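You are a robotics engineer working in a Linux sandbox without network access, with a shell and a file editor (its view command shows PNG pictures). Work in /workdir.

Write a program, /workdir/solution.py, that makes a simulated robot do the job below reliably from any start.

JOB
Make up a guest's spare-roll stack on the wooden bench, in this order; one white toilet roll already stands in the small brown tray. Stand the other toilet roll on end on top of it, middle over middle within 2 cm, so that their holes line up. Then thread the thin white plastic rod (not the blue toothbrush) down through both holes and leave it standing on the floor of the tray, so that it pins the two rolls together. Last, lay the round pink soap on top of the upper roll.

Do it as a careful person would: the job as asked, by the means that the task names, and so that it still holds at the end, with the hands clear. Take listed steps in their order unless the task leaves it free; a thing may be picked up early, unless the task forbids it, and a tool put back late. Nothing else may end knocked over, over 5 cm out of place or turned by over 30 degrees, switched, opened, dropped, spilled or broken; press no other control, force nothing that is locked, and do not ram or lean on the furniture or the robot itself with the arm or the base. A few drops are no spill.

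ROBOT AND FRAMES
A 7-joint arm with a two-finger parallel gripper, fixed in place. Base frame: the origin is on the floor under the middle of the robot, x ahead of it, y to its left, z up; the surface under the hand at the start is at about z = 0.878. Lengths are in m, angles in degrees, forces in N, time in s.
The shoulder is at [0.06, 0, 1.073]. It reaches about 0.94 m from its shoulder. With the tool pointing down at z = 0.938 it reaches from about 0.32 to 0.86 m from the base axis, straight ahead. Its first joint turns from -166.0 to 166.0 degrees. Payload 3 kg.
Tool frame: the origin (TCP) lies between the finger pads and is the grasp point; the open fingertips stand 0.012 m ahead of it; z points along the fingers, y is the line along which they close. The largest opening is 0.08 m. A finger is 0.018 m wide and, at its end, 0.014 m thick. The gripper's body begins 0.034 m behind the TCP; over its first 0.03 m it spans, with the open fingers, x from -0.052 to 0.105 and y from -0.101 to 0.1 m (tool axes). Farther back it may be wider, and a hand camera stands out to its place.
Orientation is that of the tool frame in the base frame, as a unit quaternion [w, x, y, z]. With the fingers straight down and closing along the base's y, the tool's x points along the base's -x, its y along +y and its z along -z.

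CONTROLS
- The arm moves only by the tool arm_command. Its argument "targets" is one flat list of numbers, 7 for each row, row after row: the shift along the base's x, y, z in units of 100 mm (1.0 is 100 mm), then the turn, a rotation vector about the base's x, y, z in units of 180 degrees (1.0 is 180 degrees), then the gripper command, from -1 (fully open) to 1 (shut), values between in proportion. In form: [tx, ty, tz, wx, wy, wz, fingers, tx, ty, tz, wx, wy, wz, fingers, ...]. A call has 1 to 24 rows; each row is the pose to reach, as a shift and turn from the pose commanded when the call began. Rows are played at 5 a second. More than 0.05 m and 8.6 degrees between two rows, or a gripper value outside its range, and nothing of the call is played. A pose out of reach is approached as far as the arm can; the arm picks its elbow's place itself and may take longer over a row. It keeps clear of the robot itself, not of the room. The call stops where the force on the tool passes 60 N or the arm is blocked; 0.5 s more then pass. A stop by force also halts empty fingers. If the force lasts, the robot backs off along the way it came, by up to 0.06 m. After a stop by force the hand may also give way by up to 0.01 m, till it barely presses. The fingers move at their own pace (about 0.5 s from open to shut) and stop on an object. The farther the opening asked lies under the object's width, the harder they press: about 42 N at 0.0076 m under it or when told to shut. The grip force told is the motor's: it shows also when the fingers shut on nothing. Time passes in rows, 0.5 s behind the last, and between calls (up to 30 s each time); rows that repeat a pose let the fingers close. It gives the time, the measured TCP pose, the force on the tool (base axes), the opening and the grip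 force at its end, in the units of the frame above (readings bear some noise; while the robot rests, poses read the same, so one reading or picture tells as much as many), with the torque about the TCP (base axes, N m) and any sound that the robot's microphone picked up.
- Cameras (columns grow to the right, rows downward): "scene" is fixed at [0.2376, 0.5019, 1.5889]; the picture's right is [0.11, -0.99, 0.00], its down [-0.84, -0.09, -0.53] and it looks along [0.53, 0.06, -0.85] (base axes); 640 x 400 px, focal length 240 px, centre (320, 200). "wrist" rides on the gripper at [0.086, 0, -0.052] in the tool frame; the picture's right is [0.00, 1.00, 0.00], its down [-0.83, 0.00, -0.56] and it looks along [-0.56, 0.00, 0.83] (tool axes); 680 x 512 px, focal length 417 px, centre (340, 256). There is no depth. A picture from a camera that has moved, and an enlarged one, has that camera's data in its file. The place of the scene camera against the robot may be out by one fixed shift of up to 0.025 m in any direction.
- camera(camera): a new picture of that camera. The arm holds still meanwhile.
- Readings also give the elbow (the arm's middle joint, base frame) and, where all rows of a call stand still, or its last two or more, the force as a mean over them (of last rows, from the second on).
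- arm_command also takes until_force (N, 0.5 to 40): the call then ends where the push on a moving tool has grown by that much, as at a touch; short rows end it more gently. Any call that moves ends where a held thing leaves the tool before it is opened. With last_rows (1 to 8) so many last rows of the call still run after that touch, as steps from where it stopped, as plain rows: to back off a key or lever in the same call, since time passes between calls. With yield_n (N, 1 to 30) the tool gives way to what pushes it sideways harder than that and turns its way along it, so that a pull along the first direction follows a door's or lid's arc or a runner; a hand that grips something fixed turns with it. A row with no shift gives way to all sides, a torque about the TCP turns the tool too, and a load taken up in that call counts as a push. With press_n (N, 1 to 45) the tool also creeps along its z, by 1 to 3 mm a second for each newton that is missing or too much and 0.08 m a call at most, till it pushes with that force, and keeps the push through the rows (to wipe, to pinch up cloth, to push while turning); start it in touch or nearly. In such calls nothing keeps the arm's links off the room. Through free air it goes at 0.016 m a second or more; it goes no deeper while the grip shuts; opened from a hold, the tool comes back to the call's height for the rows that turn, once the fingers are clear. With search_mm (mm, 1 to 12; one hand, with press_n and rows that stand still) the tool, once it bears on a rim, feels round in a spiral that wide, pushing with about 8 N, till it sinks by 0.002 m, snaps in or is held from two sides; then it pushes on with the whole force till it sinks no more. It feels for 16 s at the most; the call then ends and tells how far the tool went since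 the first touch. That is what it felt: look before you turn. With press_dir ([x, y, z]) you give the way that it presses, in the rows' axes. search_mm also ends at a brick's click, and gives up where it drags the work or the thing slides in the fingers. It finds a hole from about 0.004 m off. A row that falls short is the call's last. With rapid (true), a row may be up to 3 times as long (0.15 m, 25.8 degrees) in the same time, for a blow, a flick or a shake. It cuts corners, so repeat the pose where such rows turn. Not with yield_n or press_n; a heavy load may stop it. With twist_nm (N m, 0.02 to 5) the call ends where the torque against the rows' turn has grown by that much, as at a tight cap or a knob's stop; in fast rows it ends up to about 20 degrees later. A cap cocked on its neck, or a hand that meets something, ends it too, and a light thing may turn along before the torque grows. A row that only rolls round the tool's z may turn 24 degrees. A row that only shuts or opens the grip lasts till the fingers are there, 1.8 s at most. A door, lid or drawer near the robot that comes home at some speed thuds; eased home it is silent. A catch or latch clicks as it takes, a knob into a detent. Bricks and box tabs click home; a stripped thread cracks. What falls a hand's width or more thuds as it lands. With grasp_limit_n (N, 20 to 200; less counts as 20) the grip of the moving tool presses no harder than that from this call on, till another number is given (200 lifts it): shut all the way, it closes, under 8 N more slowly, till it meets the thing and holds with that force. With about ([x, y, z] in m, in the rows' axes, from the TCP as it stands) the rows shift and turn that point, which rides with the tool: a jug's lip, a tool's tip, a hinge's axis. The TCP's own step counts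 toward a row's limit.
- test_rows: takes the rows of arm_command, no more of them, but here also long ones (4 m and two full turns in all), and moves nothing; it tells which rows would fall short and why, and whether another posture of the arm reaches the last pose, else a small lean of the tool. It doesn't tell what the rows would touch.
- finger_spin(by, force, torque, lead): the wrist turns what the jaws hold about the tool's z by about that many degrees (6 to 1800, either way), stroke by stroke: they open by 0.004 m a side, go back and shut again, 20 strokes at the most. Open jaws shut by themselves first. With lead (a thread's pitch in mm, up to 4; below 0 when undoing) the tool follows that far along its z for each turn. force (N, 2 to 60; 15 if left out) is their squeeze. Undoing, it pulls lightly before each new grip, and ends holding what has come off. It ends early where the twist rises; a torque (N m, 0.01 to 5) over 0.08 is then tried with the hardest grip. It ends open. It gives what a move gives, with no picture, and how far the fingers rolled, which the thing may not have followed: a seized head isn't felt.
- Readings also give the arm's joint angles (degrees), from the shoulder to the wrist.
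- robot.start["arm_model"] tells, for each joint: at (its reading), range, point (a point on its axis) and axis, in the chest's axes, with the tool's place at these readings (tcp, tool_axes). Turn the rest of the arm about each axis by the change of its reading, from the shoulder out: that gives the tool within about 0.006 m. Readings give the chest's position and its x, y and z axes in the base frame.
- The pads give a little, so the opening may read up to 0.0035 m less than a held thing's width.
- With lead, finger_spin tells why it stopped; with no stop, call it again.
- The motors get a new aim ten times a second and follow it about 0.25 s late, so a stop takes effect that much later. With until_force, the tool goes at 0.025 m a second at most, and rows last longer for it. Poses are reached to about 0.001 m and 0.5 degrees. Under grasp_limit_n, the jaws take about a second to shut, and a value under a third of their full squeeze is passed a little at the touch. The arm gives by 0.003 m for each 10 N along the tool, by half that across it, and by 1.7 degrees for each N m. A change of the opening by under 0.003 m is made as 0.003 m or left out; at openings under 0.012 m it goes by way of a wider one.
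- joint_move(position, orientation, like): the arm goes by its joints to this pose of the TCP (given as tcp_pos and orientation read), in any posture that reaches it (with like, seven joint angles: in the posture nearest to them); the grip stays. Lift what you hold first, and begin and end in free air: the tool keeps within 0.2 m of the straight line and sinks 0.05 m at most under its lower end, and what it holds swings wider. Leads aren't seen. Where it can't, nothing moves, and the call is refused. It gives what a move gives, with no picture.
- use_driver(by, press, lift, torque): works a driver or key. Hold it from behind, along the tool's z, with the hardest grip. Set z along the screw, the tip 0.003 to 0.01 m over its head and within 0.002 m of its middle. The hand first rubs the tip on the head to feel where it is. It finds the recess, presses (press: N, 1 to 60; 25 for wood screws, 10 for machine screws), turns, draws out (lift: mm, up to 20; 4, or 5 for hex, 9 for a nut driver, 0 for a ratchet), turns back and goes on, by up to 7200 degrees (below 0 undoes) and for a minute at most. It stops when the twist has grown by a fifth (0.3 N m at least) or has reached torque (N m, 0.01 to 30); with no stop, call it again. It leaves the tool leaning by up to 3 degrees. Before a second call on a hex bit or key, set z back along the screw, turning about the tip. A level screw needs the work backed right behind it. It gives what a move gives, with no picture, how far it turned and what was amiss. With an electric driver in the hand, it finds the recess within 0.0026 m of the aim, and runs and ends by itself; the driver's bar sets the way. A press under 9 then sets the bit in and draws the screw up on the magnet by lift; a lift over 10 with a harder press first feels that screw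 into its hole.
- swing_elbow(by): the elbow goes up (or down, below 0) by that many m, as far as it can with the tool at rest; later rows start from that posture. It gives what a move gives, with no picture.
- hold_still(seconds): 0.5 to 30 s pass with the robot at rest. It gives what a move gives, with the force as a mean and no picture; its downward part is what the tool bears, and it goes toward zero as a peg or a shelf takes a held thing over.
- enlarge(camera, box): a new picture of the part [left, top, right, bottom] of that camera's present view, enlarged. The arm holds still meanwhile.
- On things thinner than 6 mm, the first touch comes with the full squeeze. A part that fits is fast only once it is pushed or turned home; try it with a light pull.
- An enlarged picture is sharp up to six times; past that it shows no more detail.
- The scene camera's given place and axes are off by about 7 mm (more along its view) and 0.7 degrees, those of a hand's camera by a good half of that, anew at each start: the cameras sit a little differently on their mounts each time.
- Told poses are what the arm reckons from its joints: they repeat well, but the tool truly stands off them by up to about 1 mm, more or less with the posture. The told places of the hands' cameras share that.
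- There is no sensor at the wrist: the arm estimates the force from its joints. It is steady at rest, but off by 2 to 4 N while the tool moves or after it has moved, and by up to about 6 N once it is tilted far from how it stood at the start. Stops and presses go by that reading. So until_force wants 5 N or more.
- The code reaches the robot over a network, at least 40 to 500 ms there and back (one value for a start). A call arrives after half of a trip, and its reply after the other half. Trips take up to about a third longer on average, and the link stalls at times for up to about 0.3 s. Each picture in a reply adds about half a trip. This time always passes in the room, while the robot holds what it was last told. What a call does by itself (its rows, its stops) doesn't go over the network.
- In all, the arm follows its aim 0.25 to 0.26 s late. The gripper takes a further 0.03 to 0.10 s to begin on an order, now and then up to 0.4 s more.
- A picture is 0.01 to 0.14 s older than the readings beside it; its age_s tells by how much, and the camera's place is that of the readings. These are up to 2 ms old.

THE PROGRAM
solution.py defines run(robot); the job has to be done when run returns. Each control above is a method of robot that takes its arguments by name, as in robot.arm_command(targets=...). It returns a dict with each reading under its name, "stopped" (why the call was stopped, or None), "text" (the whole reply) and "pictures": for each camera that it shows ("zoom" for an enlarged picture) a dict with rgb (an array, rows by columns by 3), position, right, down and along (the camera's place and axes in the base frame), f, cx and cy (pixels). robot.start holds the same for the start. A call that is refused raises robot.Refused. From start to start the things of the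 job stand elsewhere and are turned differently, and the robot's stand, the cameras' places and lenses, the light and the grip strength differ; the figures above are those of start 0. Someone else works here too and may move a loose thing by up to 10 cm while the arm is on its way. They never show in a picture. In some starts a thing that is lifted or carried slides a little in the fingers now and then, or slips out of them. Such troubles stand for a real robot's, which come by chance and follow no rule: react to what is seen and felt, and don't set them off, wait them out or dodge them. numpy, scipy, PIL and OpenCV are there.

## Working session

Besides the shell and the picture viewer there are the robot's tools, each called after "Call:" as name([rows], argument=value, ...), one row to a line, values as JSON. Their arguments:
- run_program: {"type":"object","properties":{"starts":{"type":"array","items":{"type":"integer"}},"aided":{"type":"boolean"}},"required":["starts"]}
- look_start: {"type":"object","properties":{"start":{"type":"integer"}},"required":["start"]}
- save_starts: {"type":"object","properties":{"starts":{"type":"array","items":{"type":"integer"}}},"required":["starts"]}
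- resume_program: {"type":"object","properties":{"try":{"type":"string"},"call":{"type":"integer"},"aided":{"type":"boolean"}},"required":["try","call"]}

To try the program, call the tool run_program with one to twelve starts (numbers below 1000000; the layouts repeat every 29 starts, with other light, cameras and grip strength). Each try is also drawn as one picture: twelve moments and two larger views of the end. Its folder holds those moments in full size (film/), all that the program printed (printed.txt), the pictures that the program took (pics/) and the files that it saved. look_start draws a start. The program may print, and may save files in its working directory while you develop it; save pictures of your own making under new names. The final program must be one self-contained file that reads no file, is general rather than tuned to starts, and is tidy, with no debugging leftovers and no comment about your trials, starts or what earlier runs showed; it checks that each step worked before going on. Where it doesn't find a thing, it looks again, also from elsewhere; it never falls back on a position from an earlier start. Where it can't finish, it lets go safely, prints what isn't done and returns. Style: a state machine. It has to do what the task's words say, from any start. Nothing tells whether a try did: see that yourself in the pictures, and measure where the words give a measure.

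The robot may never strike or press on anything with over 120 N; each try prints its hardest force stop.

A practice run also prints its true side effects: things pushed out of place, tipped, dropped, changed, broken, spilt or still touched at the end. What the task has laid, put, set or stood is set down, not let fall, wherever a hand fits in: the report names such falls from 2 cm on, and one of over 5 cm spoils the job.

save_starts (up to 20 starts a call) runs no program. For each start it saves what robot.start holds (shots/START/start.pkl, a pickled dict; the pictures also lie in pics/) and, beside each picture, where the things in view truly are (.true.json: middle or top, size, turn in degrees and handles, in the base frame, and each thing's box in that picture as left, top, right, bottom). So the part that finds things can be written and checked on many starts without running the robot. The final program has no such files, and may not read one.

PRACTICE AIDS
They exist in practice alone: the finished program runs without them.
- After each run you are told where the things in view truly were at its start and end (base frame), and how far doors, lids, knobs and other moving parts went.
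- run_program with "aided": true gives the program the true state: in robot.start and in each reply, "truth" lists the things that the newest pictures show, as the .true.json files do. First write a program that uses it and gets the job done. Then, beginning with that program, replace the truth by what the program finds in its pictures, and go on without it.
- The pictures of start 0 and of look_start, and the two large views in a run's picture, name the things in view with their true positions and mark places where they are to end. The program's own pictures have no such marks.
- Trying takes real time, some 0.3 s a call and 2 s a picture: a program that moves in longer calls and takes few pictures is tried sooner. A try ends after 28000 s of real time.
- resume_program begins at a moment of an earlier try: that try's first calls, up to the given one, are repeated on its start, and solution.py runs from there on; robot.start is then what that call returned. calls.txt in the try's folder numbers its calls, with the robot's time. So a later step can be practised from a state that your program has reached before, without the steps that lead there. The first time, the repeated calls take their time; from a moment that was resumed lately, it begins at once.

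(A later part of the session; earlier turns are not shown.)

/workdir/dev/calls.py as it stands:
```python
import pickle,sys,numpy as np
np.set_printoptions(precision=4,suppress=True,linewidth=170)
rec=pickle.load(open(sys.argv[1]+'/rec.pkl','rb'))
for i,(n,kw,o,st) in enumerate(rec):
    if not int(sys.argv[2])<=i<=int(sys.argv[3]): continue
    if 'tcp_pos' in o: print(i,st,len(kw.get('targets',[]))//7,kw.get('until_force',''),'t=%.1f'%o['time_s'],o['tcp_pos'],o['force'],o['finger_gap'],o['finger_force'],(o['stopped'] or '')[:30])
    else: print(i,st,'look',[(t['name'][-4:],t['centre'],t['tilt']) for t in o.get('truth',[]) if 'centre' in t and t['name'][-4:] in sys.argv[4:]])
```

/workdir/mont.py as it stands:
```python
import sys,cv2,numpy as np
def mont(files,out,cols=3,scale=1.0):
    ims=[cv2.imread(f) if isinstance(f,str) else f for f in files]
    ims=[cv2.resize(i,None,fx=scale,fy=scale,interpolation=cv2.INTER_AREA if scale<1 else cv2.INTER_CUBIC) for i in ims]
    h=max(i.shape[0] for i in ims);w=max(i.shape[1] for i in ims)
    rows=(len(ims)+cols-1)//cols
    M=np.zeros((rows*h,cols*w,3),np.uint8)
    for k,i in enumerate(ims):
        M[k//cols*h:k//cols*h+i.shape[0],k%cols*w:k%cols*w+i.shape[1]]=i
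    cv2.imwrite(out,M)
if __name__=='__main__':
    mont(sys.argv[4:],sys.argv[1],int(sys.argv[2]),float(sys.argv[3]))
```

```bash
cd /workdir && cat parts/30_rolls.py parts/35_rod.py
```

```text
# ---------------------------------------------------------------- seeing the rolls

@dataclass
class Roll:
    """A roll on end: the middle of its top face, its hole's radius, and the
    (view, pixels of the hole's rim) in which it was seen."""
    middle: np.ndarray
    hole: float
    sighting: tuple


def fit_circle(points):
    """Middle, radius and each point's miss, for points on a level plane."""
    centre = points.mean(axis=0)
    flat = (points - centre)[:, :2]
    x, y, c = np.linalg.lstsq(np.c_[2 * flat, np.ones(len(flat))], (flat ** 2).sum(axis=1), rcond=None)[0]
    radius = np.sqrt(c + x * x + y * y)
    return centre + [x, y, 0.0], radius, np.abs(np.linalg.norm(flat - [x, y], axis=1) - radius)


def trace_roll(view, top):
    """The roll whose top lies within a centimetre or so of `top`, by its hole's rim; else None."""
    around, radius = spokes(UP, 48), HOLE_RADIUS
    for reach in (0.012, 0.006, 0.003):
        rim, rise = view.edges(top + radius * around, around, reach)
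        rim = rim[rise > max(0.3 * np.percentile(rise, 80), 4.0)]
        for _ in range(3):
            if len(rim) < 20:
                return None
            top, radius, misses = fit_circle(rim)
            rim = rim[misses < max(2.5 * np.median(misses), 0.0007)]
        if abs(radius / HOLE_RADIUS - 1) > 0.25:
            return None
    return Roll(top, radius, (view, view.pixels(rim))) if misses.mean() < 0.0007 else None


def standing_rolls(view, z):
    """The rolls on end with their tops near height z: dark round holes in bright, even rings."""
    around, rolls = spokes(UP, 24), []
    for level in (85, 60, 115, 40, 150, 25):
        for outline in outlines(view.white < level):
            top, radius, misses = fit_circle(view.on_level(outline, z))
            if misses.mean() > 0.05 * radius or abs(radius / HOLE_RADIUS - 1) > 0.22:
                continue
            ring = top + np.concatenate([0.029 * around, 0.044 * around])
            paper = view.sample(view.white, ring[view.shows(ring)])
            if len(paper) < 30 or any(apart(top, roll.middle) < ROLL_RADIUS for roll in rolls):
                continue
            dim, bright = np.percentile(paper, [10, 90])
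            if dim > 0.6 * bright and view.sample(view.white, top + 0.013 * around).mean() < 0.5 * dim:
                rolls += filter(None, [trace_roll(view, top)])
    return rolls


def roll_near(view, top):
    """The roll whose top is at this place, or no more than its radius off."""
    close = [roll for roll in standing_rolls(view, top[2]) if apart(roll.middle, top) < ROLL_RADIUS]
    return require(close[0] if close else trace_roll(view, top), "the roll is not seen in its place")


def in_tray(view, roll):
    """Whether the ground at the roll's foot is much darker than the bench round about."""
    foot = roll.middle - (ROLL_HEIGHT - 0.005) * UP
    near_side = heading(bearing(view.eye - foot) + np.linspace(-80.0, 80.0, 33))
    close, wide = foot + 0.064 * near_side, foot + 0.125 * spokes(UP, 48)
    close, wide = close[view.shows(close)], wide[view.shows(wide)]
    if min(len(close), len(wide)) < 24:
        return False
    return np.median(view.sample(view.bright, close)) < 0.58 * np.median(view.sample(view.bright, wide))


def triangulate(rolls, with_mount=False):
    """The roll that agrees with several sightings of it and, if asked for, the
    camera's mount under which they agree best."""
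    def misses(x):
        rows = [x[4:] / 0.002]
        for view, rim in (roll.sighting for roll in rolls):
            if with_mount:
                view.remount(x[4:])
            rows.append(1000 * (np.linalg.norm(view.on_level(rim, x[2]) - x[:3], axis=1) - x[3]))
        return np.concatenate(rows)

    fit = least_squares(misses, np.r_[rolls[-1].middle, HOLE_RADIUS, np.zeros(6 * with_mount)], x_scale=0.001)
    require(fit.fun.std() < 1.5 and abs(fit.x[3] / HOLE_RADIUS - 1) < 0.12, "the views of the roll disagree")
    return Roll(fit.x[:3], fit.x[3], rolls[-1].sighting), fit.x[4:]


def rod_in_hole(view, roll):
    """Whether something pale shows in the dark depth of the hole, seen from straight above."""
    steps = np.linspace(-0.62, 0.62, 25) * roll.hole
    depth = lattice(steps, steps, [0.0])
    depth = roll.middle + depth[np.linalg.norm(depth, axis=1) <= steps[-1]]
    dark, pale = np.percentile(view.sample(view.bright, depth), [40, 96])
    print('hole', dark, pale)
    return pale > 1.4 * dark + 6.0


# ---------------------------------------------------------------- seeing the rod and the soap

@dataclass
class Rod:
    """The rod lying level; `along` points from its round butt to its flat paddle."""
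    middle: np.ndarray
    along: np.ndarray
    length: float

    @property
    def butt(self):
        return self.middle - self.along * self.length / 2


@dataclass
class Soap:
    middle: np.ndarray
    radius: float


def white_lines(view, about, reach, headings, cell=0.0015):
    """(middle, direction) of level, thin white lines within reach of a place, plainest first."""
    shade, flank, lines = np.log(view.white), round(1.5 * ROD_RADIUS / cell), []
    for angle in headings:
        along, across = heading(angle), heading(angle + 90.0)
        corner = about - reach * (along + across)
        plan = view.flattened(shade, corner, cell * along, cell * across, round(2 * reach / cell))
        ridge = plan[flank:-flank] - np.maximum(plan[2 * flank:], plan[:-2 * flank])
        ridge = cv2.blur(np.clip(np.nan_to_num(ridge), -0.1, 0.4), (round(0.75 * ROD_LENGTH / cell), 3),
                         borderType=cv2.BORDER_CONSTANT)
        _, strength, _, (column, row) = cv2.minMaxLoc(ridge)
        lines.append((strength, corner + cell * (column * along + (row + flank) * across), along))
    return [line[1:] for line in sorted(lines, key=lambda line: -line[0]) if line[0] > 0.06]


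def trace_shaft(view, middle, along):
    """A white line's middle and direction, set right by its two edges; None without them."""
    steps = np.linspace(-0.06, 0.06, 61)
    for reach in (0.004, 0.002):
        across, line = np.cross(UP, along), middle + steps[:, None] * along
        left, left_rise = view.edges(line + ROD_RADIUS * across, -across, reach)
        right, right_rise = view.edges(line - ROD_RADIUS * across, across, reach)
        weights = np.clip(np.minimum(left_rise, right_rise), 0.0, 30.0)
        if np.count_nonzero(weights > 2.0) < 15:
            return None
        slope, shift = np.polyfit(steps, ((left + right) / 2 - line) @ across, 1, w=weights)
        middle, along = middle + shift * across, unit(along + slope * across)
    line = middle + steps[weights > 0, None] * along
    left, core, right = (view.sample(view.white, line + side * 1.4 * ROD_RADIUS * across) for side in (1, 0, -1))
    return (middle, along) if np.median(core / (np.maximum(left, right) + 1.0)) > 1.1 else None


def trace_rod(view, middle, along):
    """The rod, if the white line has its length, a paddle at one end and no blue on it."""
    steps = np.arange(-0.13, 0.13, 0.001)

    def strip(image, *offsets):
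        points = middle + steps[:, None, None] * along + np.multiply.outer(offsets, np.cross(UP, along))
        return np.where(view.shows(points), view.sample(image, points), np.nan).mean(axis=1)

    shade = np.log(view.white)
    core = strip(shade, -0.002, 0.0, 0.002)
    rise = np.nan_to_num(ndimage.gaussian_filter1d(core, 1.0, order=1))
    span = steps[None, :] - steps[:, None]
    ends = np.outer(np.maximum(rise, 0), np.maximum(-rise, 0)) * (np.abs(span / ROD_LENGTH - 1) < 0.12)
    first, last = np.unravel_index(np.argmax(ends), ends.shape)
    if ends.max() == 0 or not core[first:last].mean() > np.percentile(shade, 90) - 0.5:
        return None
    ridge = (core - np.fmax(strip(shade, -0.0075), strip(shade, 0.0075)))[first:last]
    contrast, slimmer = np.median(ridge), np.mean(ridge[5:30]) - np.mean(ridge[-30:-5])
    blue = strip(view.blue, 0.0)[first:last]
    unbroken = np.mean(ridge[40:-40] > 0.03) > 0.8
    ended = min(rise[first], -rise[last]) > 0.04 * contrast
    if unbroken and ended and abs(slimmer) > 0.25 * contrast and np.ptp(np.percentile(blue, [10, 90])) < 0.5:
        return Rod(middle + along * (steps[first] + steps[last]) / 2, along * np.sign(slimmer), span[first, last])
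    return None


def find_rod(view, about, reach):
    """The rod, if it lies within reach of a place and at its height."""
    for line in white_lines(view, about, reach, np.arange(0.0, 180.0, 3.0))[:15]:
        shaft = trace_shaft(view, *line)
        rod = shaft and trace_rod(view, *shaft)
        if rod:
            return rod
    return None


def find_soap(view, about, reach):
    """The soap, if it lies within reach of a place and at its height: the pinkest disc of its size."""
    pink = view.pink - np.median(view.pink[view.white > np.median(view.white)])
    best, pinkest = None, 0.35
    for level in (0.25, 0.4, 0.55):
        for outline in outlines(pink > level):
            hull = cv2.convexHull(1000 * view.on_level(outline, about[2])[:, :2].astype(np.float32))
            moments, sides = cv2.moments(hull), cv2.minAreaRect(hull)[1]
            radius = min(sides) / 2000
            if abs(radius / SOAP_RADIUS - 1) > 0.3 or max(sides) > 1.45 * min(sides):
                continue
            middle = at_height(np.array([moments["m10"], moments["m01"]]) / (1000 * moments["m00"]), about[2])
            rim, surround = (middle + k * radius * spokes(UP, 24) for k in (0.85, 1.5))
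            contrast = np.percentile(view.sample(pink, rim), 60) - np.percentile(view.sample(pink, surround), 75)
            oval = abs(moments["m00"] / np.prod(sides) - np.pi / 4) < 0.05
            if oval and contrast > pinkest and apart(middle, about) < reach and view.shows(rim).all():
                best, pinkest = Soap(middle, radius), contrast + 0.1
    return best
```

```bash
cd /workdir && cat parts/50_hand.py
```

```text
# ---------------------------------------------------------------- the robot

class Arm:
    """The arm's links, for judging a pose before going there."""

    def __init__(self, start):
        model = start["arm_model"]
        self.origin, turn = np.array(start["chest position"]), np.array(start["chest axes"])
        self.rest = np.array(model["at"])
        self.low, self.high = np.array(model["range"]).T
        self.points = np.array(model["point"]) @ turn + self.origin
        self.hinges = np.array(model["axis"]) @ turn
        self.tcp = np.array(model["tcp"]) @ turn + self.origin
        self.tool = (np.array(model["tool_axes"]) @ turn).T
        self.shoulder = self.points[0]

    def azimuth(self, place):
        return bearing(place - self.shoulder)

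    def split(self, place, axes):
        """A pose's lean (a rotation vector) and its yaw, counted within the last joint's range."""
        across = np.cross(-UP, axes[:, 2])
        size = np.linalg.norm(across)
        lean = across / max(size, 1e-9) * np.arctan2(size, -axes[2, 2])
        yaw = bearing(-Rotation.from_rotvec(-lean).apply(axes[:, 0]))
        middle = self.azimuth(place) - (self.low[6] + self.high[6]) / 2
        return lean, middle + (yaw - middle + 180.0) % 360.0 - 180.0

    def forward(self, joints):
        turn, shift, points, hinges = np.eye(3), np.zeros(3), [], []
        steps = Rotation.from_rotvec(self.hinges * np.radians(joints - self.rest)[:, None]).as_matrix()
        for point, hinge, step in zip(self.points, self.hinges, steps):
            points.append(turn @ point + shift)
            hinges.append(turn @ hinge)
            shift, turn = turn @ (point - step @ point) + shift, turn @ step
        return turn @ self.tcp + shift, turn @ self.tool, np.array(points), np.array(hinges)

    def solve(self, place, axes):
        """Joint angles for a pose, with the elbow up and well off all limits; else None."""
        azimuth = self.azimuth(place)
        joints = np.array([azimuth, 15.0, 0.0, 105.0, 0.0, 70.0, azimuth - self.split(place, axes)[1]])
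        moving = [0, 1, 3, 4, 5, 6]
        for _ in range(25):
            tcp, tool, points, hinges = self.forward(joints)
            miss = np.r_[place - tcp, 0.3 * Rotation.from_matrix(axes @ tool.T).as_rotvec()]
            if np.linalg.norm(miss) < 0.001:
                inside = np.all(joints > self.low + 10) and np.all(joints < self.high - 10)
                return joints if inside and joints[3] > 50 and 20 < joints[5] < 160 else None
            slopes = np.hstack([np.cross(hinges, tcp - points), 0.3 * hinges])[moving]
            step = np.degrees(np.linalg.solve(slopes @ slopes.T + 1e-4 * np.eye(6), slopes @ miss))
            joints[moving] += step * min(1.0, 20.0 / np.abs(step).max())
        return None

    def fits(self, place, axes, columns, margin):
        """Whether the pose is in reach, with the hand's body and the forearm clear of
        the upright columns, each given as (middle of its top, radius)."""
        if clearance(place + HAND_BODY @ axes.T, columns).min() < margin:
            return False
        joints = self.solve(place, axes)
        if joints is None:
            return False
        _, _, points, hinges = self.forward(joints)
        wrist, forearm, aside = points[5], hinges[4], hinges[5]
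        balls = [place - back * axes[:, 2] for back in (0.13, 0.18, 0.23)]
        balls += [wrist - back * forearm + out * aside
                  for back, out in ((0, 0), (0, 0.04), (0, 0.08), (0.07, 0.07), (0.14, 0.05), (0.22, 0))]
        return clearance(np.array(balls), columns).min() > LINK_RADIUS + margin


def clearance(points, columns):
    """Each point's distance from the nearest of the upright columns."""
    nearest = np.full(len(points), np.inf)
    for top, radius in columns:
        aside = np.linalg.norm(points[:, :2] - top[:2], axis=1) - radius
        nearest = np.minimum(nearest, np.hypot(np.maximum(aside, 0), np.maximum(points[:, 2] - top[2], 0)))
    return nearest


class Hand:
    """Moves the tool to poses in the base frame, and watches over what it holds."""

    def __init__(self, robot):
        self.robot = robot
        self.arm = Arm(robot.start)
        self.note(robot.start)
        self.eye = self.in_tool(np.array(robot.start["pictures"]["wrist"]["position"]))
        self.mount = np.zeros(6)
        self.opening, self.shut = WIDEST, False
        self.held_width, self.trail = None, []

    def note(self, reading):
        self.reading, self.gap = reading, reading["finger_gap"]
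        self.place, self.axes = tool_pose(reading)

    def in_tool(self, point):
        return (point - self.place) @ self.axes

    def look(self):
        return View(self.robot.camera(camera="wrist")["pictures"]["wrist"], self.reading, self.mount)

    def way(self, place, axes, speed=0.2, pivot=np.zeros(3)):
        """Poses, one for each row, that lead gently to a pose; the pivot (tool axes) goes straight."""
        lean0, yaw0 = self.arm.split(self.place, self.axes)
        lean1, yaw1 = self.arm.split(place, axes)
        start, end = self.place + self.axes @ pivot, place + axes @ pivot
        turn = np.degrees(np.linalg.norm(lean1 - lean0)) + abs(yaw1 - yaw0)
        rows = max(np.linalg.norm(end - start) / (speed * ROW_TIME), turn / 8.0)
        steps = np.r_[0.5, np.ones(int(rows)), 0.5] if rows > 0.5 else np.ones(1)
        poses = []
        for t in np.cumsum(steps) / steps.sum():
            between = Rotation.from_rotvec(lean0 + t * (lean1 - lean0)).as_matrix() @ attitude(yaw0 + t * (yaw1 - yaw0))
            poses.append((start + t * (end - start) - between @ pivot, between))
        return poses

    def targets(self, poses):
        fingers = 1.0 if self.shut else 1.0 - 2.0 * self.opening / WIDEST
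        rows = [np.r_[10.0 * (place - self.place), Rotation.from_matrix(axes @ self.axes.T).as_rotvec() / np.pi, fingers]
                for place, axes in poses]
        return [float(value) for value in np.concatenate(rows)]

    def follow(self, poses, **options):
        """Play the poses. Returns True if a touch ended them early."""
        for first in range(0, len(poses), 24):
            part = poses[first:first + 24]
            self.note(self.robot.arm_command(targets=self.targets(part), **options))
            stopped = self.reading["stopped"] or ""
            misses = [np.linalg.norm(place - self.place) + 0.002 * angle_between(axes, self.axes) for place, axes in part]
            self.trail += part[:np.argmin(misses) + 1]
            if self.held_width and (self.gap < 0.5 * self.held_width or "left the tool" in stopped):
                self.held_width = None
                raise Trouble("it slipped out of the fingers")
            if "as was asked" in stopped:
                return True
            if stopped or misses[-1] > 0.007:
                raise Trouble(stopped or "the arm fell short of its pose")
        return False

    def move(self, place, axes=None, **manner):
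        axes = self.axes if axes is None else axes
        if np.linalg.norm(place - self.place) > 0.001 or angle_between(axes, self.axes) > 0.5:
            self.follow(self.way(place, axes, **manner))

    def feel(self, place, expected=0.0, force=6.0):
        """Creep straight to a place, and tell whether something was met. The force reading
        wanders, so a touch before the last `expected` metres has to be felt twice."""
        forward, free = unit(place - self.place), np.array(self.reading["force"])
        for attempt in range(4):
            before = self.place
            if not self.follow(self.way(place, self.axes, 0.02), until_force=force):
                return (free - self.reading["force"]) @ forward > force + 2.0
            if np.linalg.norm(place - self.place) < expected or attempt and np.linalg.norm(self.place - before) < 0.004:
                break
        return True

    def square_up(self, place, axes):
        """Go to a pose in free air, and into the posture that `Arm` reckons with."""
        x, y, z, w = Rotation.from_matrix(axes).as_quat().tolist()
        try:
            self.note(self.robot.joint_move(position=place.tolist(), orientation=[w, x, y, z],
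                                            like=self.arm.solve(place, axes).tolist()))
        except self.robot.Refused:
            self.move(place)
            self.move(place, axes)

    def grip(self, thinnest, thickest):
        """Shut the fingers softly on a thing whose width lies in that range."""
        self.shut = True
        self.follow([(self.place, self.axes)] * 4, grasp_limit_n=GRIP_FORCE)
        if not thinnest < self.gap < thickest:
            raise Trouble(f"the fingers shut to {self.gap:.3f} m, which is not its width")
        self.held_width, self.trail = self.gap, [(self.place, self.axes)]

    def release(self, opening=None):
        """Set the fingers to an opening, or back to the one they had before the grip."""
        self.opening = self.opening if opening is None else opening
        self.shut, self.held_width = False, None
        self.follow([(self.place, self.axes)] * 3)

    def carry_back(self):
        """Bring the held thing back the way it came."""
        if self.held_width:
            self.follow(self.trail[::-1])
```

```bash
cd /workdir && sed -n 1,330p parts/60_job.py
```

```text
# ---------------------------------------------------------------- the job

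class Job:
    """What is known of the things on the bench, and one method for each state.
    A state raises Trouble where it fails, and may name the state to go on with."""

    def __init__(self, robot):
        self.hand = Hand(robot)
        self.arm = self.hand.arm
        self.bench = BENCH_Z
        self.lower = self.upper = self.rod = self.soap = None

    # ---- getting about

    @property
    def ceiling(self):
        """A height at which the hand passes over the finished stack."""
        return self.bench + 2 * ROLL_HEIGHT + 0.065

    def columns(self):
        rolls = [(roll.middle, ROLL_RADIUS) for roll in (self.lower, self.upper) if roll]
        return rolls + [(self.bench * UP, np.inf)]

    def over(self, place, axes):
        """The place at the ceiling over a low one, drawn in as far as the reach demands."""
        inward = -heading(self.arm.azimuth(place))
        places = [at_height(place + back * inward, max(place[2], self.ceiling)) for back in np.arange(0, 0.2, 0.02)]
        return next((high for high in places if self.arm.solve(high, axes) is not None), places[0])

    def first_fitting(self, poses, margin=0.01):
        """The first pose to which the hand can come down, or None."""
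        for place, axes in poses:
            if self.arm.fits(place, axes, self.columns(), margin):
                way_down = np.linspace(place + 0.06 * UP, self.over(place, axes), 4)
                if all(self.arm.fits(step, axes, self.columns(), margin) for step in way_down):
                    return place, axes
        return None

    def rise(self):
        hand = self.hand
        if hand.place[2] < self.ceiling - 0.005:
            high = self.over(hand.place, hand.axes)
            if apart(high, hand.place) > 0.01:
                hand.move(hand.place + 0.03 * UP)
            hand.move(high)

    def travel(self, place, axes):
        """Go to a pose; over the top of the rolls, if they are in the direct way."""
        poses, columns = self.hand.way(place, axes), self.columns()
        tips = np.vstack([p + OPEN_FINGERTIPS @ r.T for p, r in poses])
        if clearance(tips, columns).min() < 0.025 or not all(self.arm.fits(*pose, columns, 0.02) for pose in poses):
            self.rise()
            self.hand.move(self.over(place, axes), axes)
        self.hand.move(place, axes)

    def look_from(self, place, axes):
        self.travel(place, axes)
        return self.hand.look()

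    def look_at(self, point, axes):
        """From the ceiling, with the point in the part of the picture that the fingers leave free."""
        sight, under = axes @ [-0.4, 0.0, 1.0], point - axes @ self.hand.eye
        return self.look_from(self.over(under + sight * (self.ceiling - under[2]) / sight[2], axes), axes)

    def look_down_on_stack(self):
        self.hand.opening = WIDEST
        eye = self.lower.middle + (ROLL_HEIGHT + 0.2) * UP
        axes = attitude(self.arm.azimuth(eye) + 130.0, -30.0)
        return self.look_from(eye - axes @ self.hand.eye, axes)

    def lookouts(self, near):
        """Poses high over the bench that show all of it between them, the nearest first."""
        azimuths = sorted(range(15, 100, 20), key=lambda azimuth: abs(azimuth - self.arm.azimuth(near)))
        return [(at_height(self.arm.shoulder + reach * heading(azimuth), self.bench + 0.36), attitude(azimuth))
                for reach, azimuth in product((0.44, 0.62), azimuths)]

    def search(self, find, grasp, height, last):
        """Scan the bench for a thing, and make sure of it from above where it would be
        taken. Returns the thing and that view."""
        self.hand.opening = WIDEST
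        for lookout in self.lookouts((last or self.lower).middle):
            view = self.look_from(*lookout)
            thing = find(view, view.on_level(view.middle, self.bench + height), 0.3)
            pose = thing and grasp(thing)
            if pose:
                view = self.look_at(thing.middle, pose[1])
                again = find(view, thing.middle, 0.13)
                if again and apart(again.middle, thing.middle) < 0.025:
                    return again, view
        raise Trouble("it is nowhere in sight where the hand could take it")

    def touch_ground(self, place):
        """Feel for the ground, which the fingertips should meet at that place, and come
        just clear of it again. Returns by how much it lay higher."""
        hand = self.hand
        hand.move(place + 0.022 * UP)
        touched = hand.feel(place - 0.01 * UP, expected=0.014)
        higher = hand.place[2] - place[2]
        require(touched and higher < 0.01, "the fingers did not come down on the bench")
        hand.move(hand.place + 0.0015 * UP)
        return higher

    def lay_on_stack(self, place, axes):
        """Set a light thing down on the stack, which is soft and is not to be pressed."""
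        self.travel(place + 0.045 * UP, axes)
        self.hand.move(place + 0.01 * UP, speed=0.1)
        self.hand.feel(place, expected=0.003, force=5.0)
        self.hand.release()
        self.rise()

    def let_go(self):
        """Put back whatever is held, open the fingers and get clear, as far as each goes."""
        for step in (self.hand.carry_back, self.hand.release, self.rise):
            try:
                step()
            except (Trouble, self.hand.robot.Refused) as trouble:
                print(f"letting go: {trouble}")

    def withdraw(self):
        self.travel(*self.lookouts(self.hand.place)[0])

    # ---- the tray's roll

    def get_ready(self):
        self.hand.square_up(*self.lookouts(self.hand.place)[0])

    def find_tray_roll(self):
        for lookout in self.lookouts(self.hand.place):
            view = self.look_from(*lookout)
            for roll in standing_rolls(view, self.bench + TRAY_FLOOR + ROLL_HEIGHT):
                if in_tray(view, roll):
                    self.lower = roll
                    return
        raise Trouble("no roll is seen standing in a tray")

    def measure_tray_roll(self):
        """Seen from several sides, its hole also tells how the camera sits on the hand."""
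        seen, azimuth = [self.lower], self.arm.azimuth(self.lower.middle)
        for yaw, lean, distance in ((0.0, 26.0, 0.11), (-70.0, 0.0, 0.08), (70.0, 20.0, 0.08)):
            axes, top = attitude(azimuth + yaw, lean, azimuth), seen[-1].middle
            seen.append(roll_near(self.look_from(top - distance * axes[:, 2], axes), top))
        self.lower, self.hand.mount = triangulate(seen, with_mount=True)
        self.bench = self.lower.middle[2] - ROLL_HEIGHT - TRAY_FLOOR

    # ---- the spare roll

    def spare_roll_in(self, view, about, reach):
        for roll in standing_rolls(view, about[2]):
            if apart(roll.middle, about) < reach and apart(roll.middle, self.lower.middle) > 1.5 * ROLL_RADIUS:
                return roll
        return None

    def roll_grasp(self, roll):
        """By its wall, one finger in the hole; on the side towards the tray, if that goes."""
        azimuth = self.arm.azimuth(roll.middle)
        inner = 90 if self.arm.azimuth(self.lower.middle) > azimuth else -90
        wall = (HOLE_RADIUS + ROLL_RADIUS) / 2
        depths = {0: 0.018, 8: 0.016, 16: 0.014, 24: 0.011, 31: 0.005}  # by lean
        poses = ((roll.middle + wall * heading(azimuth + yaw + side) - depths[lean] * UP, attitude(azimuth + yaw, lean))
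                 for lean, yaw, side in product(depths, (0, -25, 25), (inner, -inner)))
        return self.first_fitting(poses, margin=0.003)

    def find_roll(self):
        last, self.upper = self.upper, None
        self.upper, _ = self.search(self.spare_roll_in, self.roll_grasp, ROLL_HEIGHT, last)

    def take_roll(self):
        hand = self.hand
        place, axes = require(self.roll_grasp(self.upper), "the hand cannot get at the roll")
        closer = roll_near(self.look_from(place + 0.06 * UP, axes), self.upper.middle)
        roll, _ = triangulate([self.upper, closer])
        place, self.upper = place + roll.middle - self.upper.middle, roll
        hand.move(place + 0.04 * UP)
        require(apart(roll_near(hand.look(), roll.middle).middle, roll.middle) < 0.004, "the roll has moved")
        hand.release(0.055)
        require(not hand.feel(place, force=7.0), "a finger met the roll's top")
        hand.grip(0.022, 0.042)

    def stack_roll(self):
        hand = self.hand
        foot = hand.in_tool(self.upper.middle - ROLL_HEIGHT * UP)
        axes = turned(UP, self.arm.azimuth(self.lower.middle) - self.arm.azimuth(self.upper.middle)) @ hand.axes
        beside = self.lower.middle - axes @ foot + 0.14 * np.sign(foot[1]) * axes[:, 1] + 0.03 * UP
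        hand.move(hand.place + 0.02 * UP, speed=0.05)
        hand.move(at_height(self.over(hand.place, hand.axes), beside[2]), speed=0.12)
        hand.move(beside, axes, speed=0.15)
        self.lower = roll_near(hand.look(), self.lower.middle)
        seat = self.lower.middle - axes @ foot
        hand.move(seat + 0.022 * UP, speed=0.15)
        require(hand.feel(seat - 0.015 * UP, expected=0.018, force=5.0), "the roll did not come to bear")
        if hand.place[2] < seat[2] - 0.007:
            hand.move(hand.place + 0.005 * UP)
        hand.release()
        hand.move(hand.place + 0.06 * UP, speed=0.1)

    def check_stack(self):
        top = self.lower.middle + ROLL_HEIGHT * UP
        aslant = roll_near(self.look_from(top + 0.06 * UP, attitude(self.arm.azimuth(top))), top)
        self.upper, _ = triangulate([aslant, roll_near(self.look_down_on_stack(), top)])
        rod_in_hole(self.upper.sighting[0], self.upper)
        return "take_roll" if apart(self.upper.middle, top) > 0.009 else None

    # ---- the rod

    def rod_grasp(self, rod):
        """Across it, as near its middle as the stack and the soap allow."""
        soap = [(self.soap.middle + SOAP_HEIGHT * UP, self.soap.radius)] if self.soap else []
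        fingers = np.outer([-0.022, 0.022], np.cross(UP, rod.along))
        spots = [rod.middle + shift * rod.along for shift in (0.0, -0.02, 0.02, -0.04, 0.038, -0.07, 0.07)]
        spots = [spot for spot in spots if clearance(spot + fingers, soap).min() > 0.014]
        return self.first_fitting((spot + (FINGERTIP - ROD_RADIUS) * UP, attitude(bearing(rod.along) + flip, lean))
                                  for spot, lean, flip in product(spots, (0, 12, -12, -24), (0, 180)))

    def butt_grasp(self, rod):
        """End on, for a rod that lies across the stack; None if it does not lie well for that."""
        place, axes = rod.butt + 0.001 * UP, attitude(bearing(rod.along), 90.0 - ROD_SLANT)
        sticks_out = apart(rod.butt, self.upper.middle) > ROLL_RADIUS + 0.025
        handy = rod.along @ heading(self.arm.azimuth(self.upper.middle) + 70.0) > np.cos(np.radians(30.0))
        return (place, axes) if sticks_out and handy and self.arm.fits(place, axes, self.columns(), 0.01) else None

    def find_rod(self):
        self.rod, view = self.search(find_rod, self.rod_grasp, ROD_RADIUS, self.rod)
        self.soap = find_soap(view, at_height(self.rod.middle, self.bench + SOAP_HEIGHT / 2), 0.3)

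    def take_rod(self):
        hand, rod = self.hand, self.rod
        place, axes = require(self.rod_grasp(rod), "the hand cannot get at the rod")
        hand.release(0.026)
        if rod.middle[2] > self.upper.middle[2]:
            self.travel(place + 0.035 * UP, axes)
            hand.feel(place + 0.002 * UP, expected=0.004)
        else:
            shaft = trace_shaft(self.look_from(place + 0.035 * UP, axes), rod.middle, rod.along)
            require(shaft and shaft[1] @ rod.along > 0.995, "the rod has moved")
            rod.middle = shaft[0] + self.touch_ground(place + shaft[0] - rod.middle) * UP
        hand.grip(0.005, 0.021)

    def rest_rod(self):
        """Lay it across the stack with its butt sticking out, where it can be taken end on."""
        hand, top = self.hand, self.upper.middle
        along = heading(self.arm.azimuth(top) + 80.0)
        axes = turned(UP, bearing(along) - bearing(self.rod.along)) @ hand.axes
        place = top - 0.015 * along + ROD_RADIUS * UP - axes @ hand.in_tool(self.rod.middle)
        hand.move(hand.place + 0.035 * UP, speed=0.06)
        self.travel(hand.place, axes)
        self.lay_on_stack(place, axes)

    def regrip_rod(self):
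        hand, along = self.hand, self.rod.along
        place, axes = self.butt_grasp(self.rod)
        hand.release(0.03)
        hand.move(place - 0.035 * along + 0.07 * UP, axes)
        hand.move(place - 0.03 * along)
        require(not hand.feel(place, force=8.0), "the fingers met something on their way to the rod's butt")
        hand.grip(0.005, 0.013)

    def thread_rod(self):
        hand, top = self.hand, self.upper.middle
        yaw, slant = self.arm.azimuth(top) + 150.0, ROD_SLANT
        length = np.linalg.norm(hand.in_tool(self.rod.butt + self.rod.length * self.rod.along))
        hand.move(hand.place + 0.03 * UP, speed=0.06)
        for _ in range(4):
            axes = attitude(yaw, -slant)
            hand.move(top + (length + 0.012) * UP, axes, pivot=-length * UP @ axes)
            view = hand.look()
            edge, rise = view.edges(top[None], heading(yaw), HOLE_RADIUS + 0.005)
            tip = view.on_level(view.pixels(edge[0]), top[2] + 0.012)
            miss = (tip - top) @ heading(yaw) + ROD_RADIUS if rise[0] > 15.0 else -HOLE_RADIUS
            print('tip miss', miss, rise)
            if abs(miss) < 0.004:
                break
            slant += np.degrees(miss / length)
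        else:
            raise Trouble("the rod's tip is not seen over the hole")
        hand.feel(top + 0.0155 * UP, expected=0.004)
        require(hand.place[2] < top[2] + 0.02, "the rod met something on its way down")
        hand.release(0.016)
        hand.release(0.0)  # spread in the hole's mouth, the fingertips could take the roll along
        self.rise()

    def check_rod(self):
        view = self.look_down_on_stack()
        self.upper = roll_near(view, self.upper.middle)
        rod = find_rod(view, self.upper.middle + ROD_RADIUS * UP, 0.13)
        if rod and apart(rod.middle, self.upper.middle) < ROLL_RADIUS:
            self.rod = rod
            return "regrip_rod" if self.butt_grasp(rod) else "take_rod"
        return None if rod_in_hole(view, self.upper) else "find_rod"

    # ---- the soap

    def soap_grasp(self, soap):
        """Across its middle; near the stack, with the hand's flat side towards that."""
        yaw = self.arm.azimuth(soap.middle)
        if apart(soap.middle, self.upper.middle) < 0.2:
            yaw = bearing(self.upper.middle - soap.middle)
        place = soap.middle + (FINGERTIP - SOAP_HEIGHT / 2) * UP
        turns = sorted(range(-160, 181, 20), key=abs)
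        return self.first_fitting((place, attitude(yaw + turn, lean))
                                  for lean, turn in product((0, 10, 17, -17, -26, -34), turns))

    def find_soap(self):
        self.soap, _ = self.search(find_soap, self.soap_grasp, SOAP_HEIGHT / 2, self.soap)

    def take_soap(self):
        soap = self.soap
        place, axes = require(self.soap_grasp(soap), "the hand cannot get at the soap")
        require(find_soap(self.look_from(place + 0.04 * UP, axes), soap.middle, 0.007), "the soap has moved")
        soap.middle = soap.middle + self.touch_ground(place) * UP
        self.hand.grip(1.5 * soap.radius, 2.4 * soap.radius)

    def lay_soap(self):
        hand = self.hand
        seat, held = self.upper.middle + SOAP_HEIGHT / 2 * UP, hand.in_tool(self.soap.middle)
        turns = [turned(UP, turn) @ hand.axes for turn in (0, -30, 30, -60, 60, -120, 120, 180)]
        pose = self.first_fitting([(seat - axes @ held, axes) for axes in turns], margin=0.005)
        require(pose, "the hand cannot bring the soap onto the stack")
        hand.move(hand.place + 0.03 * UP, speed=0.06)
        self.lay_on_stack(*pose)

    def check_soap(self):
        soap = find_soap(self.look_down_on_stack(), self.upper.middle + SOAP_HEIGHT / 2 * UP, 0.04)
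        require(soap, "the soap does not lie on the upper roll")


# state: (the next one, the one to fall back on after trouble)
STATES = {
    "get_ready": ("find_tray_roll", "find_tray_roll"),
```

```bash
cd /workdir && sed -n '331,$p' parts/60_job.py; cat dev/wrap.py dev/place.py brief.sh at.sh
```

```text
    "find_tray_roll": ("measure_tray_roll", "get_ready"),
    "measure_tray_roll": ("find_roll", "find_tray_roll"),
    "find_roll": ("take_roll", "check_stack"),
    "take_roll": ("stack_roll", "find_roll"),
    "stack_roll": ("check_stack", "check_stack"),
    "check_stack": ("find_rod", "find_roll"),
    "find_rod": ("take_rod", "check_rod"),
    "take_rod": ("rest_rod", "find_rod"),
    "rest_rod": ("check_rod", "check_rod"),
    "regrip_rod": ("thread_rod", "check_rod"),
    "thread_rod": ("check_rod", "check_rod"),
    "check_rod": ("find_soap", "check_stack"),
    "find_soap": ("take_soap", "check_soap"),
    "take_soap": ("lay_soap", "find_soap"),
    "lay_soap": ("check_soap", "check_soap"),
    "check_soap": ("withdraw", "find_soap"),
    "withdraw": ("done", "done"),
}
GOALS = {
    "check_stack": "standing the spare roll on the one in the tray",
    "check_rod": "threading the rod through both rolls",
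    "check_soap": "laying the soap on top",
}
MOST_VISITS = 7


def run(robot):
    job, state, visits = Job(robot), "get_ready", Counter()
    while state != "done" and visits[state] < MOST_VISITS:
        visits[state] += 1
        onward, fallback = STATES[state]
        try:
            state = getattr(job, state)() or onward
        except (Trouble, robot.Refused) as trouble:
            print(f"{state}: {trouble}")
            job.let_go()
            state = fallback
    if state == "done":
        print("Done: the rolls are stacked and pinned, with the soap on top.")
    else:
        job.let_go()
        ahead = list(STATES)[list(STATES).index(state):]
        print("Not done:", "; ".join(GOALS[name] for name in ahead if name in GOALS))


# ---- development wrapper
import pickle as _pk, builtins as _bi, traceback as _tb
def print(*a):
    open('log.txt','a').write(' '.join(str(x) for x in a)+'\n')
np.set_printoptions(precision=4,suppress=True,linewidth=170)
class _Spy:
    def __init__(s,r):
        s._r=r; s.start=r.start; s.Refused=r.Refused; s.rec=[]; s.last=r.start; s.truth=[]; s.state='start'; s.note('start',{},r.start)
    def note(s,name,kw,out):
        o={k:v for k,v in out.items() if k!='pictures'}
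        o['pictures']={c:{k:v for k,v in p.items() if k!='rgb'} for c,p in out.get('pictures',{}).items()}
        s.rec.append((name,kw,o,s.state))
        if 'tcp_pos' in out: s.last=out
        if out.get('truth'): s.truth=out['truth']
        for k in out:
            if k.startswith(('heard','out of reach','the ')) or (k.startswith('stopped ') and 'as was asked' not in str(out[k])): print('   !',out.get('time_s'),k,str(out[k])[:150])
    def __getattr__(s,name):
        def f(**kw):
            out=getattr(s._r,name)(**kw); s.note(name,kw,out); return out
        return f
def _wrap(name):
    f=getattr(Job,name)
    def g(job):
        SPY.state=name; SPY.job=job
        try: return f(job)
        finally:
            T=lambda n:[t for t in SPY.truth if t['name'].endswith(n) and 'centre' in t]
            o=''
            for key,n,dz in (('lower','roll',0.049),('upper','roll',0.049),('rod','rod',0),('soap','soap',0)):
                th=getattr(job,key)
                if th and T(n) and (n in name or (name.startswith('check') and n=='roll')):
                    t=min(T(n),key=lambda t:np.linalg.norm(th.middle-t['centre']-dz*UP)); o+=' %s%s/%d'%(key,((th.middle-t['centre']-dz*UP)*1000).round().astype(int),t['tilt'])
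            print('.',name,'#%d t=%.0f gap=%.1f'%(len(SPY.rec)-1,SPY.last['time_s'],1000*SPY.last['finger_gap']),o)
    setattr(Job,name,g)
for _n in STATES: _wrap(_n)
_run=run
def run(robot):
    global SPY
    SPY=_Spy(robot)
    try: _run(SPY)
    except Exception: print(_tb.format_exc()); _bi.print('CRASH')
    finally:
        _pk.dump(SPY.rec,open('rec.pkl','wb'))
        if 'job' in SPY.__dict__: np.save('mount.npy',SPY.job.hand.mount)


# ---- practice: put things at awkward places first
_rng=np.random.default_rng(); _done=set(); MOST_VISITS=4
def _placing(name,thing,target,spin):
    f=getattr(Job,name)
    def g(job):
        f(job)
        if name in _done: return
        _done.add(name); h=job.hand; th=getattr(job,thing); held=h.in_tool(th.middle)
        for k in range(300):
            R=turned(UP,_rng.uniform(-spin,spin)); t=at_height(target(job,th),th.middle[2]+0.003); axes=R@h.axes; p=t-axes@held
            P=t+np.outer(np.linspace(-.085,.085,9),R@th.along) if thing=='rod' else [t]
            if min(apart(q,job.lower.middle) for q in P)<{'rod':0.11,'soap':0.135,'upper':0.155}[thing] or min((q-job.lower.middle)@heading(45) for q in P)<-0.06: continue
            if thing=='rod' and job.soap and min(apart(q,job.soap.middle) for q in P)<0.06: continue
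            if job.first_fitting([(p,axes)],0.003): break
        else: return
        h.move(h.place+0.04*UP,speed=0.06)
        if thing=='upper': h.move(p+0.04*UP,axes)
        else: job.travel(p+0.04*UP,axes)
        h.feel(p,expected=0.01); h.release(); job.rise(); raise Trouble('SCEN placed at %s'%t)
    setattr(Job,name,g)
_placing('take_rod','rod',lambda j,t:j.lower.middle+heading(45)*_rng.uniform(0.08,0.22)+heading(-45)*_rng.uniform(0.02,0.3),90)
_placing('take_soap','soap',lambda j,t:j.lower.middle+heading(45)*_rng.uniform(0.1,0.22)+heading(-45)*_rng.uniform(0.02,0.5),40)
for d in runs/$1_start*; do echo "== ${d#runs/} $(grep -c '^\.' $d/log.txt) states $(grep '^tip\|^hole' $d/log.txt | awk '/^tip/{printf "tip %.1f ",$3*1000} /^hole/{printf "hole %.0f/%.0f ",$2,$3}' | cut -c1-120)"; grep -v '^\.\|^tip\|^hole\|^Done' $d/log.txt | cut -c1-${2:-170} | head -${3:-10}; done
# at.sh run state before after names...
d=runs/$1; n=$(grep -m1 -B1 "^$2:" $d/log.txt | head -1 | sed -E 's/.*#([0-9]+).*/\1/'); python3 dev/calls.py $d $((n-$3)) $((n+$4)) "${@:5}"
```

```bash
cd /workdir && sh brief.sh 011 170 14; python3 dev/moved.py 011; cat dev/calls.py dev/pics.py dev/data.py
```

```text
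== 011_start12 19 states hole 14/22 hole 14/22 hole 14/20 
stack_roll: the roll did not come to bear
check_stack: the roll is not seen in its place
take_rod: the rod has moved
take_rod: SCEN placed at [0.5903 0.4945 0.8832]
   ! 195.3 out of reach, approached as far as the arm can row 4 (row 4: the arm would meet the robot's body; short by 0.006 m and 1.0 degrees)
find_rod: the arm fell short of its pose
find_rod: it is nowhere in sight where the hand could take it
Not done: threading the rod through both rolls; laying the soap on top
== 011_start13 23 states hole 20/26 tip -1.1 hole 21/128 
take_rod: SCEN placed at [0.6409 0.4985 0.8869]
take_soap: SCEN placed at [0.628  0.4597 0.8901]
== 011_start15 39 states hole 19/25 hole 23/30 hole 23/31 tip -5.8 tip -2.0 hole 21/83 
take_rod: SCEN placed at [0.5705 0.5305 0.89  ]
   ! 113.8 stopped in row 24 the held thing left the tool; the commanded pose is now the measured one
rest_rod: it slipped out of the fingers
   ! 147.0 stopped in row 5 the held thing left the tool; the commanded pose is now the measured one
rest_rod: it slipped out of the fingers
take_soap: SCEN placed at [0.6429 0.3604 0.8932]
   ! 284.9 heard thud
   ! 284.9 stopped in row 10 the held thing left the tool; the commanded pose is now the measured one
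lay_soap: it slipped out of the fingers
check_soap: the soap does not lie on the upper roll
   ! 316.6 heard thud
   ! 316.6 stopped in row 7 the held thing left the tool; the commanded pose is now the measured one
lay_soap: it slipped out of the fingers
check_soap: the soap does not lie on the upper roll
== 011_start17 15 states hole 13/20 hole 11/17 hole 12/21 hole 11/18 
take_rod: SCEN placed at [0.542  0.5688 0.887 ]
   ! 101.5 out of reach, approached as far as the arm can row 16 (row 16: the arm is stretched; short by 0.011 m and 3.0 degrees)
find_rod: the arm fell short of its pose
   ! 122.7 out of reach, approached as far as the arm can row 16 (row 16: the arm is stretched; short by 0.011 m and 4.0 degrees)
find_rod: the arm fell short of its pose
   ! 144.9 out of reach, approached as far as the arm can row 16 (row 16: the arm is stretched; short by 0.011 m and 3.0 degrees)
find_rod: the arm fell short of its pose
Not done: threading the rod through both rolls; laying the soap on top
== 011_start18 25 states hole 13/20 tip -1.6 hole 12/63 
take_roll: the roll is not seen in its place
take_rod: SCEN placed at [0.6676 0.499  0.8814]
take_soap: SCEN placed at [0.6864 0.4157 0.8845]
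== 011_start19 29 states hole 13/18 tip -2.0 hole 15/81 
stack_roll: the roll did not come to bear
check_stack: the roll is not seen in its place
take_rod: the rod has moved
take_rod: SCEN placed at [0.6619 0.4611 0.884 ]
take_soap: SCEN placed at [0.6483 0.4707 0.8872]
== 011_start20 25 states hole 23/30 tip 1.0 hole 25/131 
take_rod: the rod has moved
take_rod: SCEN placed at [0.4798 0.5652 0.894 ]
take_soap: SCEN placed at [0.5157 0.4528 0.8973]
== 011_start25 28 states hole 11/16 tip -2.1 hole 10/43 
   ! 35.4 heard thud
   ! 35.4 stopped in row 6 the held thing left the tool; the commanded pose is now the measured one
stack_roll: it slipped out of the fingers
check_stack: the roll is not seen in its place
take_rod: SCEN placed at [0.5973 0.5172 0.8852]
take_soap: SCEN placed at [0.641  0.3655 0.8908]
take_soap: the soap has moved
take_soap: the soap has moved
take_soap: the soap has moved
Not done: laying the soap on top
011_start12 rod take_rod d=0.052 dir=36 r=0.62>0.67 dyaw=-4 tcpdist 0.260>0.043
011_start18 roll take_roll d=0.054 dir=108 r=0.67>0.72 dyaw=-4 tcpdist 0.214>0.101
011_start18 roll take_roll d=0.007 dir=105 r=0.72>0.73 dyaw=-1 tcpdist 0.123>0.123
011_start18 roll take_roll d=0.014 dir=107 r=0.73>0.74 dyaw=0 tcpdist 0.127>0.127
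011_start19 rod take_rod d=0.057 dir=105 r=0.63>0.65 dyaw=0 tcpdist 0.260>0.043
011_start20 rod take_rod d=0.053 dir=17 r=0.56>0.61 dyaw=1 tcpdist 0.259>0.043
import pickle,sys,numpy as np
np.set_printoptions(precision=4,suppress=True,linewidth=170)
rec=pickle.load(open(sys.argv[1]+'/rec.pkl','rb'))
for i,(n,kw,o,st) in enumerate(rec):
    if not int(sys.argv[2])<=i<=int(sys.argv[3]): continue
    if 'tcp_pos' in o: print(i,st,len(kw.get('targets',[]))//7,kw.get('until_force',''),'t=%.1f'%o['time_s'],o['tcp_pos'],o['force'],o['finger_gap'],o['finger_force'],(o['stopped'] or '')[:30])
    else: print(i,st,'look',[(t['name'][-4:],t['centre'],t['tilt']) for t in o.get('truth',[]) if 'centre' in t and t['name'][-4:] in sys.argv[4:]])
exec(open('/workdir/dev/data.py').read())
# usage: pics.py glob state which cols scale
fs=[]
for run in sorted(glob.glob('runs/'+sys.argv[1])):
    rec=pickle.load(open(run+'/rec.pkl','rb')); files=sorted(glob.glob(run+'/pics/*_wrist.png')); sts=[st for n,kw,o,st in rec if 'wrist' in o['pictures']]
    F=[f for f,s in zip(files,sts) if re.search(sys.argv[2],s)]
    for f in eval('F[%s]'%sys.argv[3]):
        im=cv2.imread(f); cv2.putText(im,f[5:-10].replace('/pics/',' '),(5,25),0,0.8,(0,255,0),2); fs.append(im)
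mont(fs,'v/a.png',int(sys.argv[4]),float(sys.argv[5]))
import glob,json,pickle,sys,os,re
sys.path.insert(0,'/workdir')
from mont import mont
for f in sorted(glob.glob('/workdir/parts/*.py')): exec(compile(open(f).read(),f,'exec'))
np.set_printoptions(precision=4,suppress=True,linewidth=170)
def load(run,mount=np.zeros(6),pick=None):
    rec=pickle.load(open(run+'/rec.pkl','rb')); files=sorted(glob.glob(run+'/pics/*_wrist.png')); out=[]; k=0
    for name,kw,o,st in rec:
        if 'tcp_pos' in o: last=o
        if 'wrist' in o['pictures']:
            f=files[k]; k+=1
            if pick and not pick(k-1,st): continue
            p=dict(o['pictures']['wrist']); p['rgb']=cv2.imread(f)[...,::-1]
            v=View(p,last,mount); v.truth=o.get('truth'); v.file=f; v.stack=st; out.append(v)
    return out
def tr(v,name): return [t for t in v.truth or [] if t['name'].endswith(name) and 'centre' in t]
def shot(s):
    st=pickle.load(open(f'/workdir/shots/{s}/start.pkl','rb')); v=View(st['pictures']['wrist'],st,np.zeros(6))
    v.file=glob.glob(f'/workdir/shots/{s}/pics/*wrist.png')[0]; T=json.load(open(v.file.replace('.png','.true.json'))); v.truth=T if isinstance(T,list) else T.get('things'); return v
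def loadrun(run,state): return load(run,np.load(run+'/mount.npy'),lambda k,s:re.search(state,s))
```

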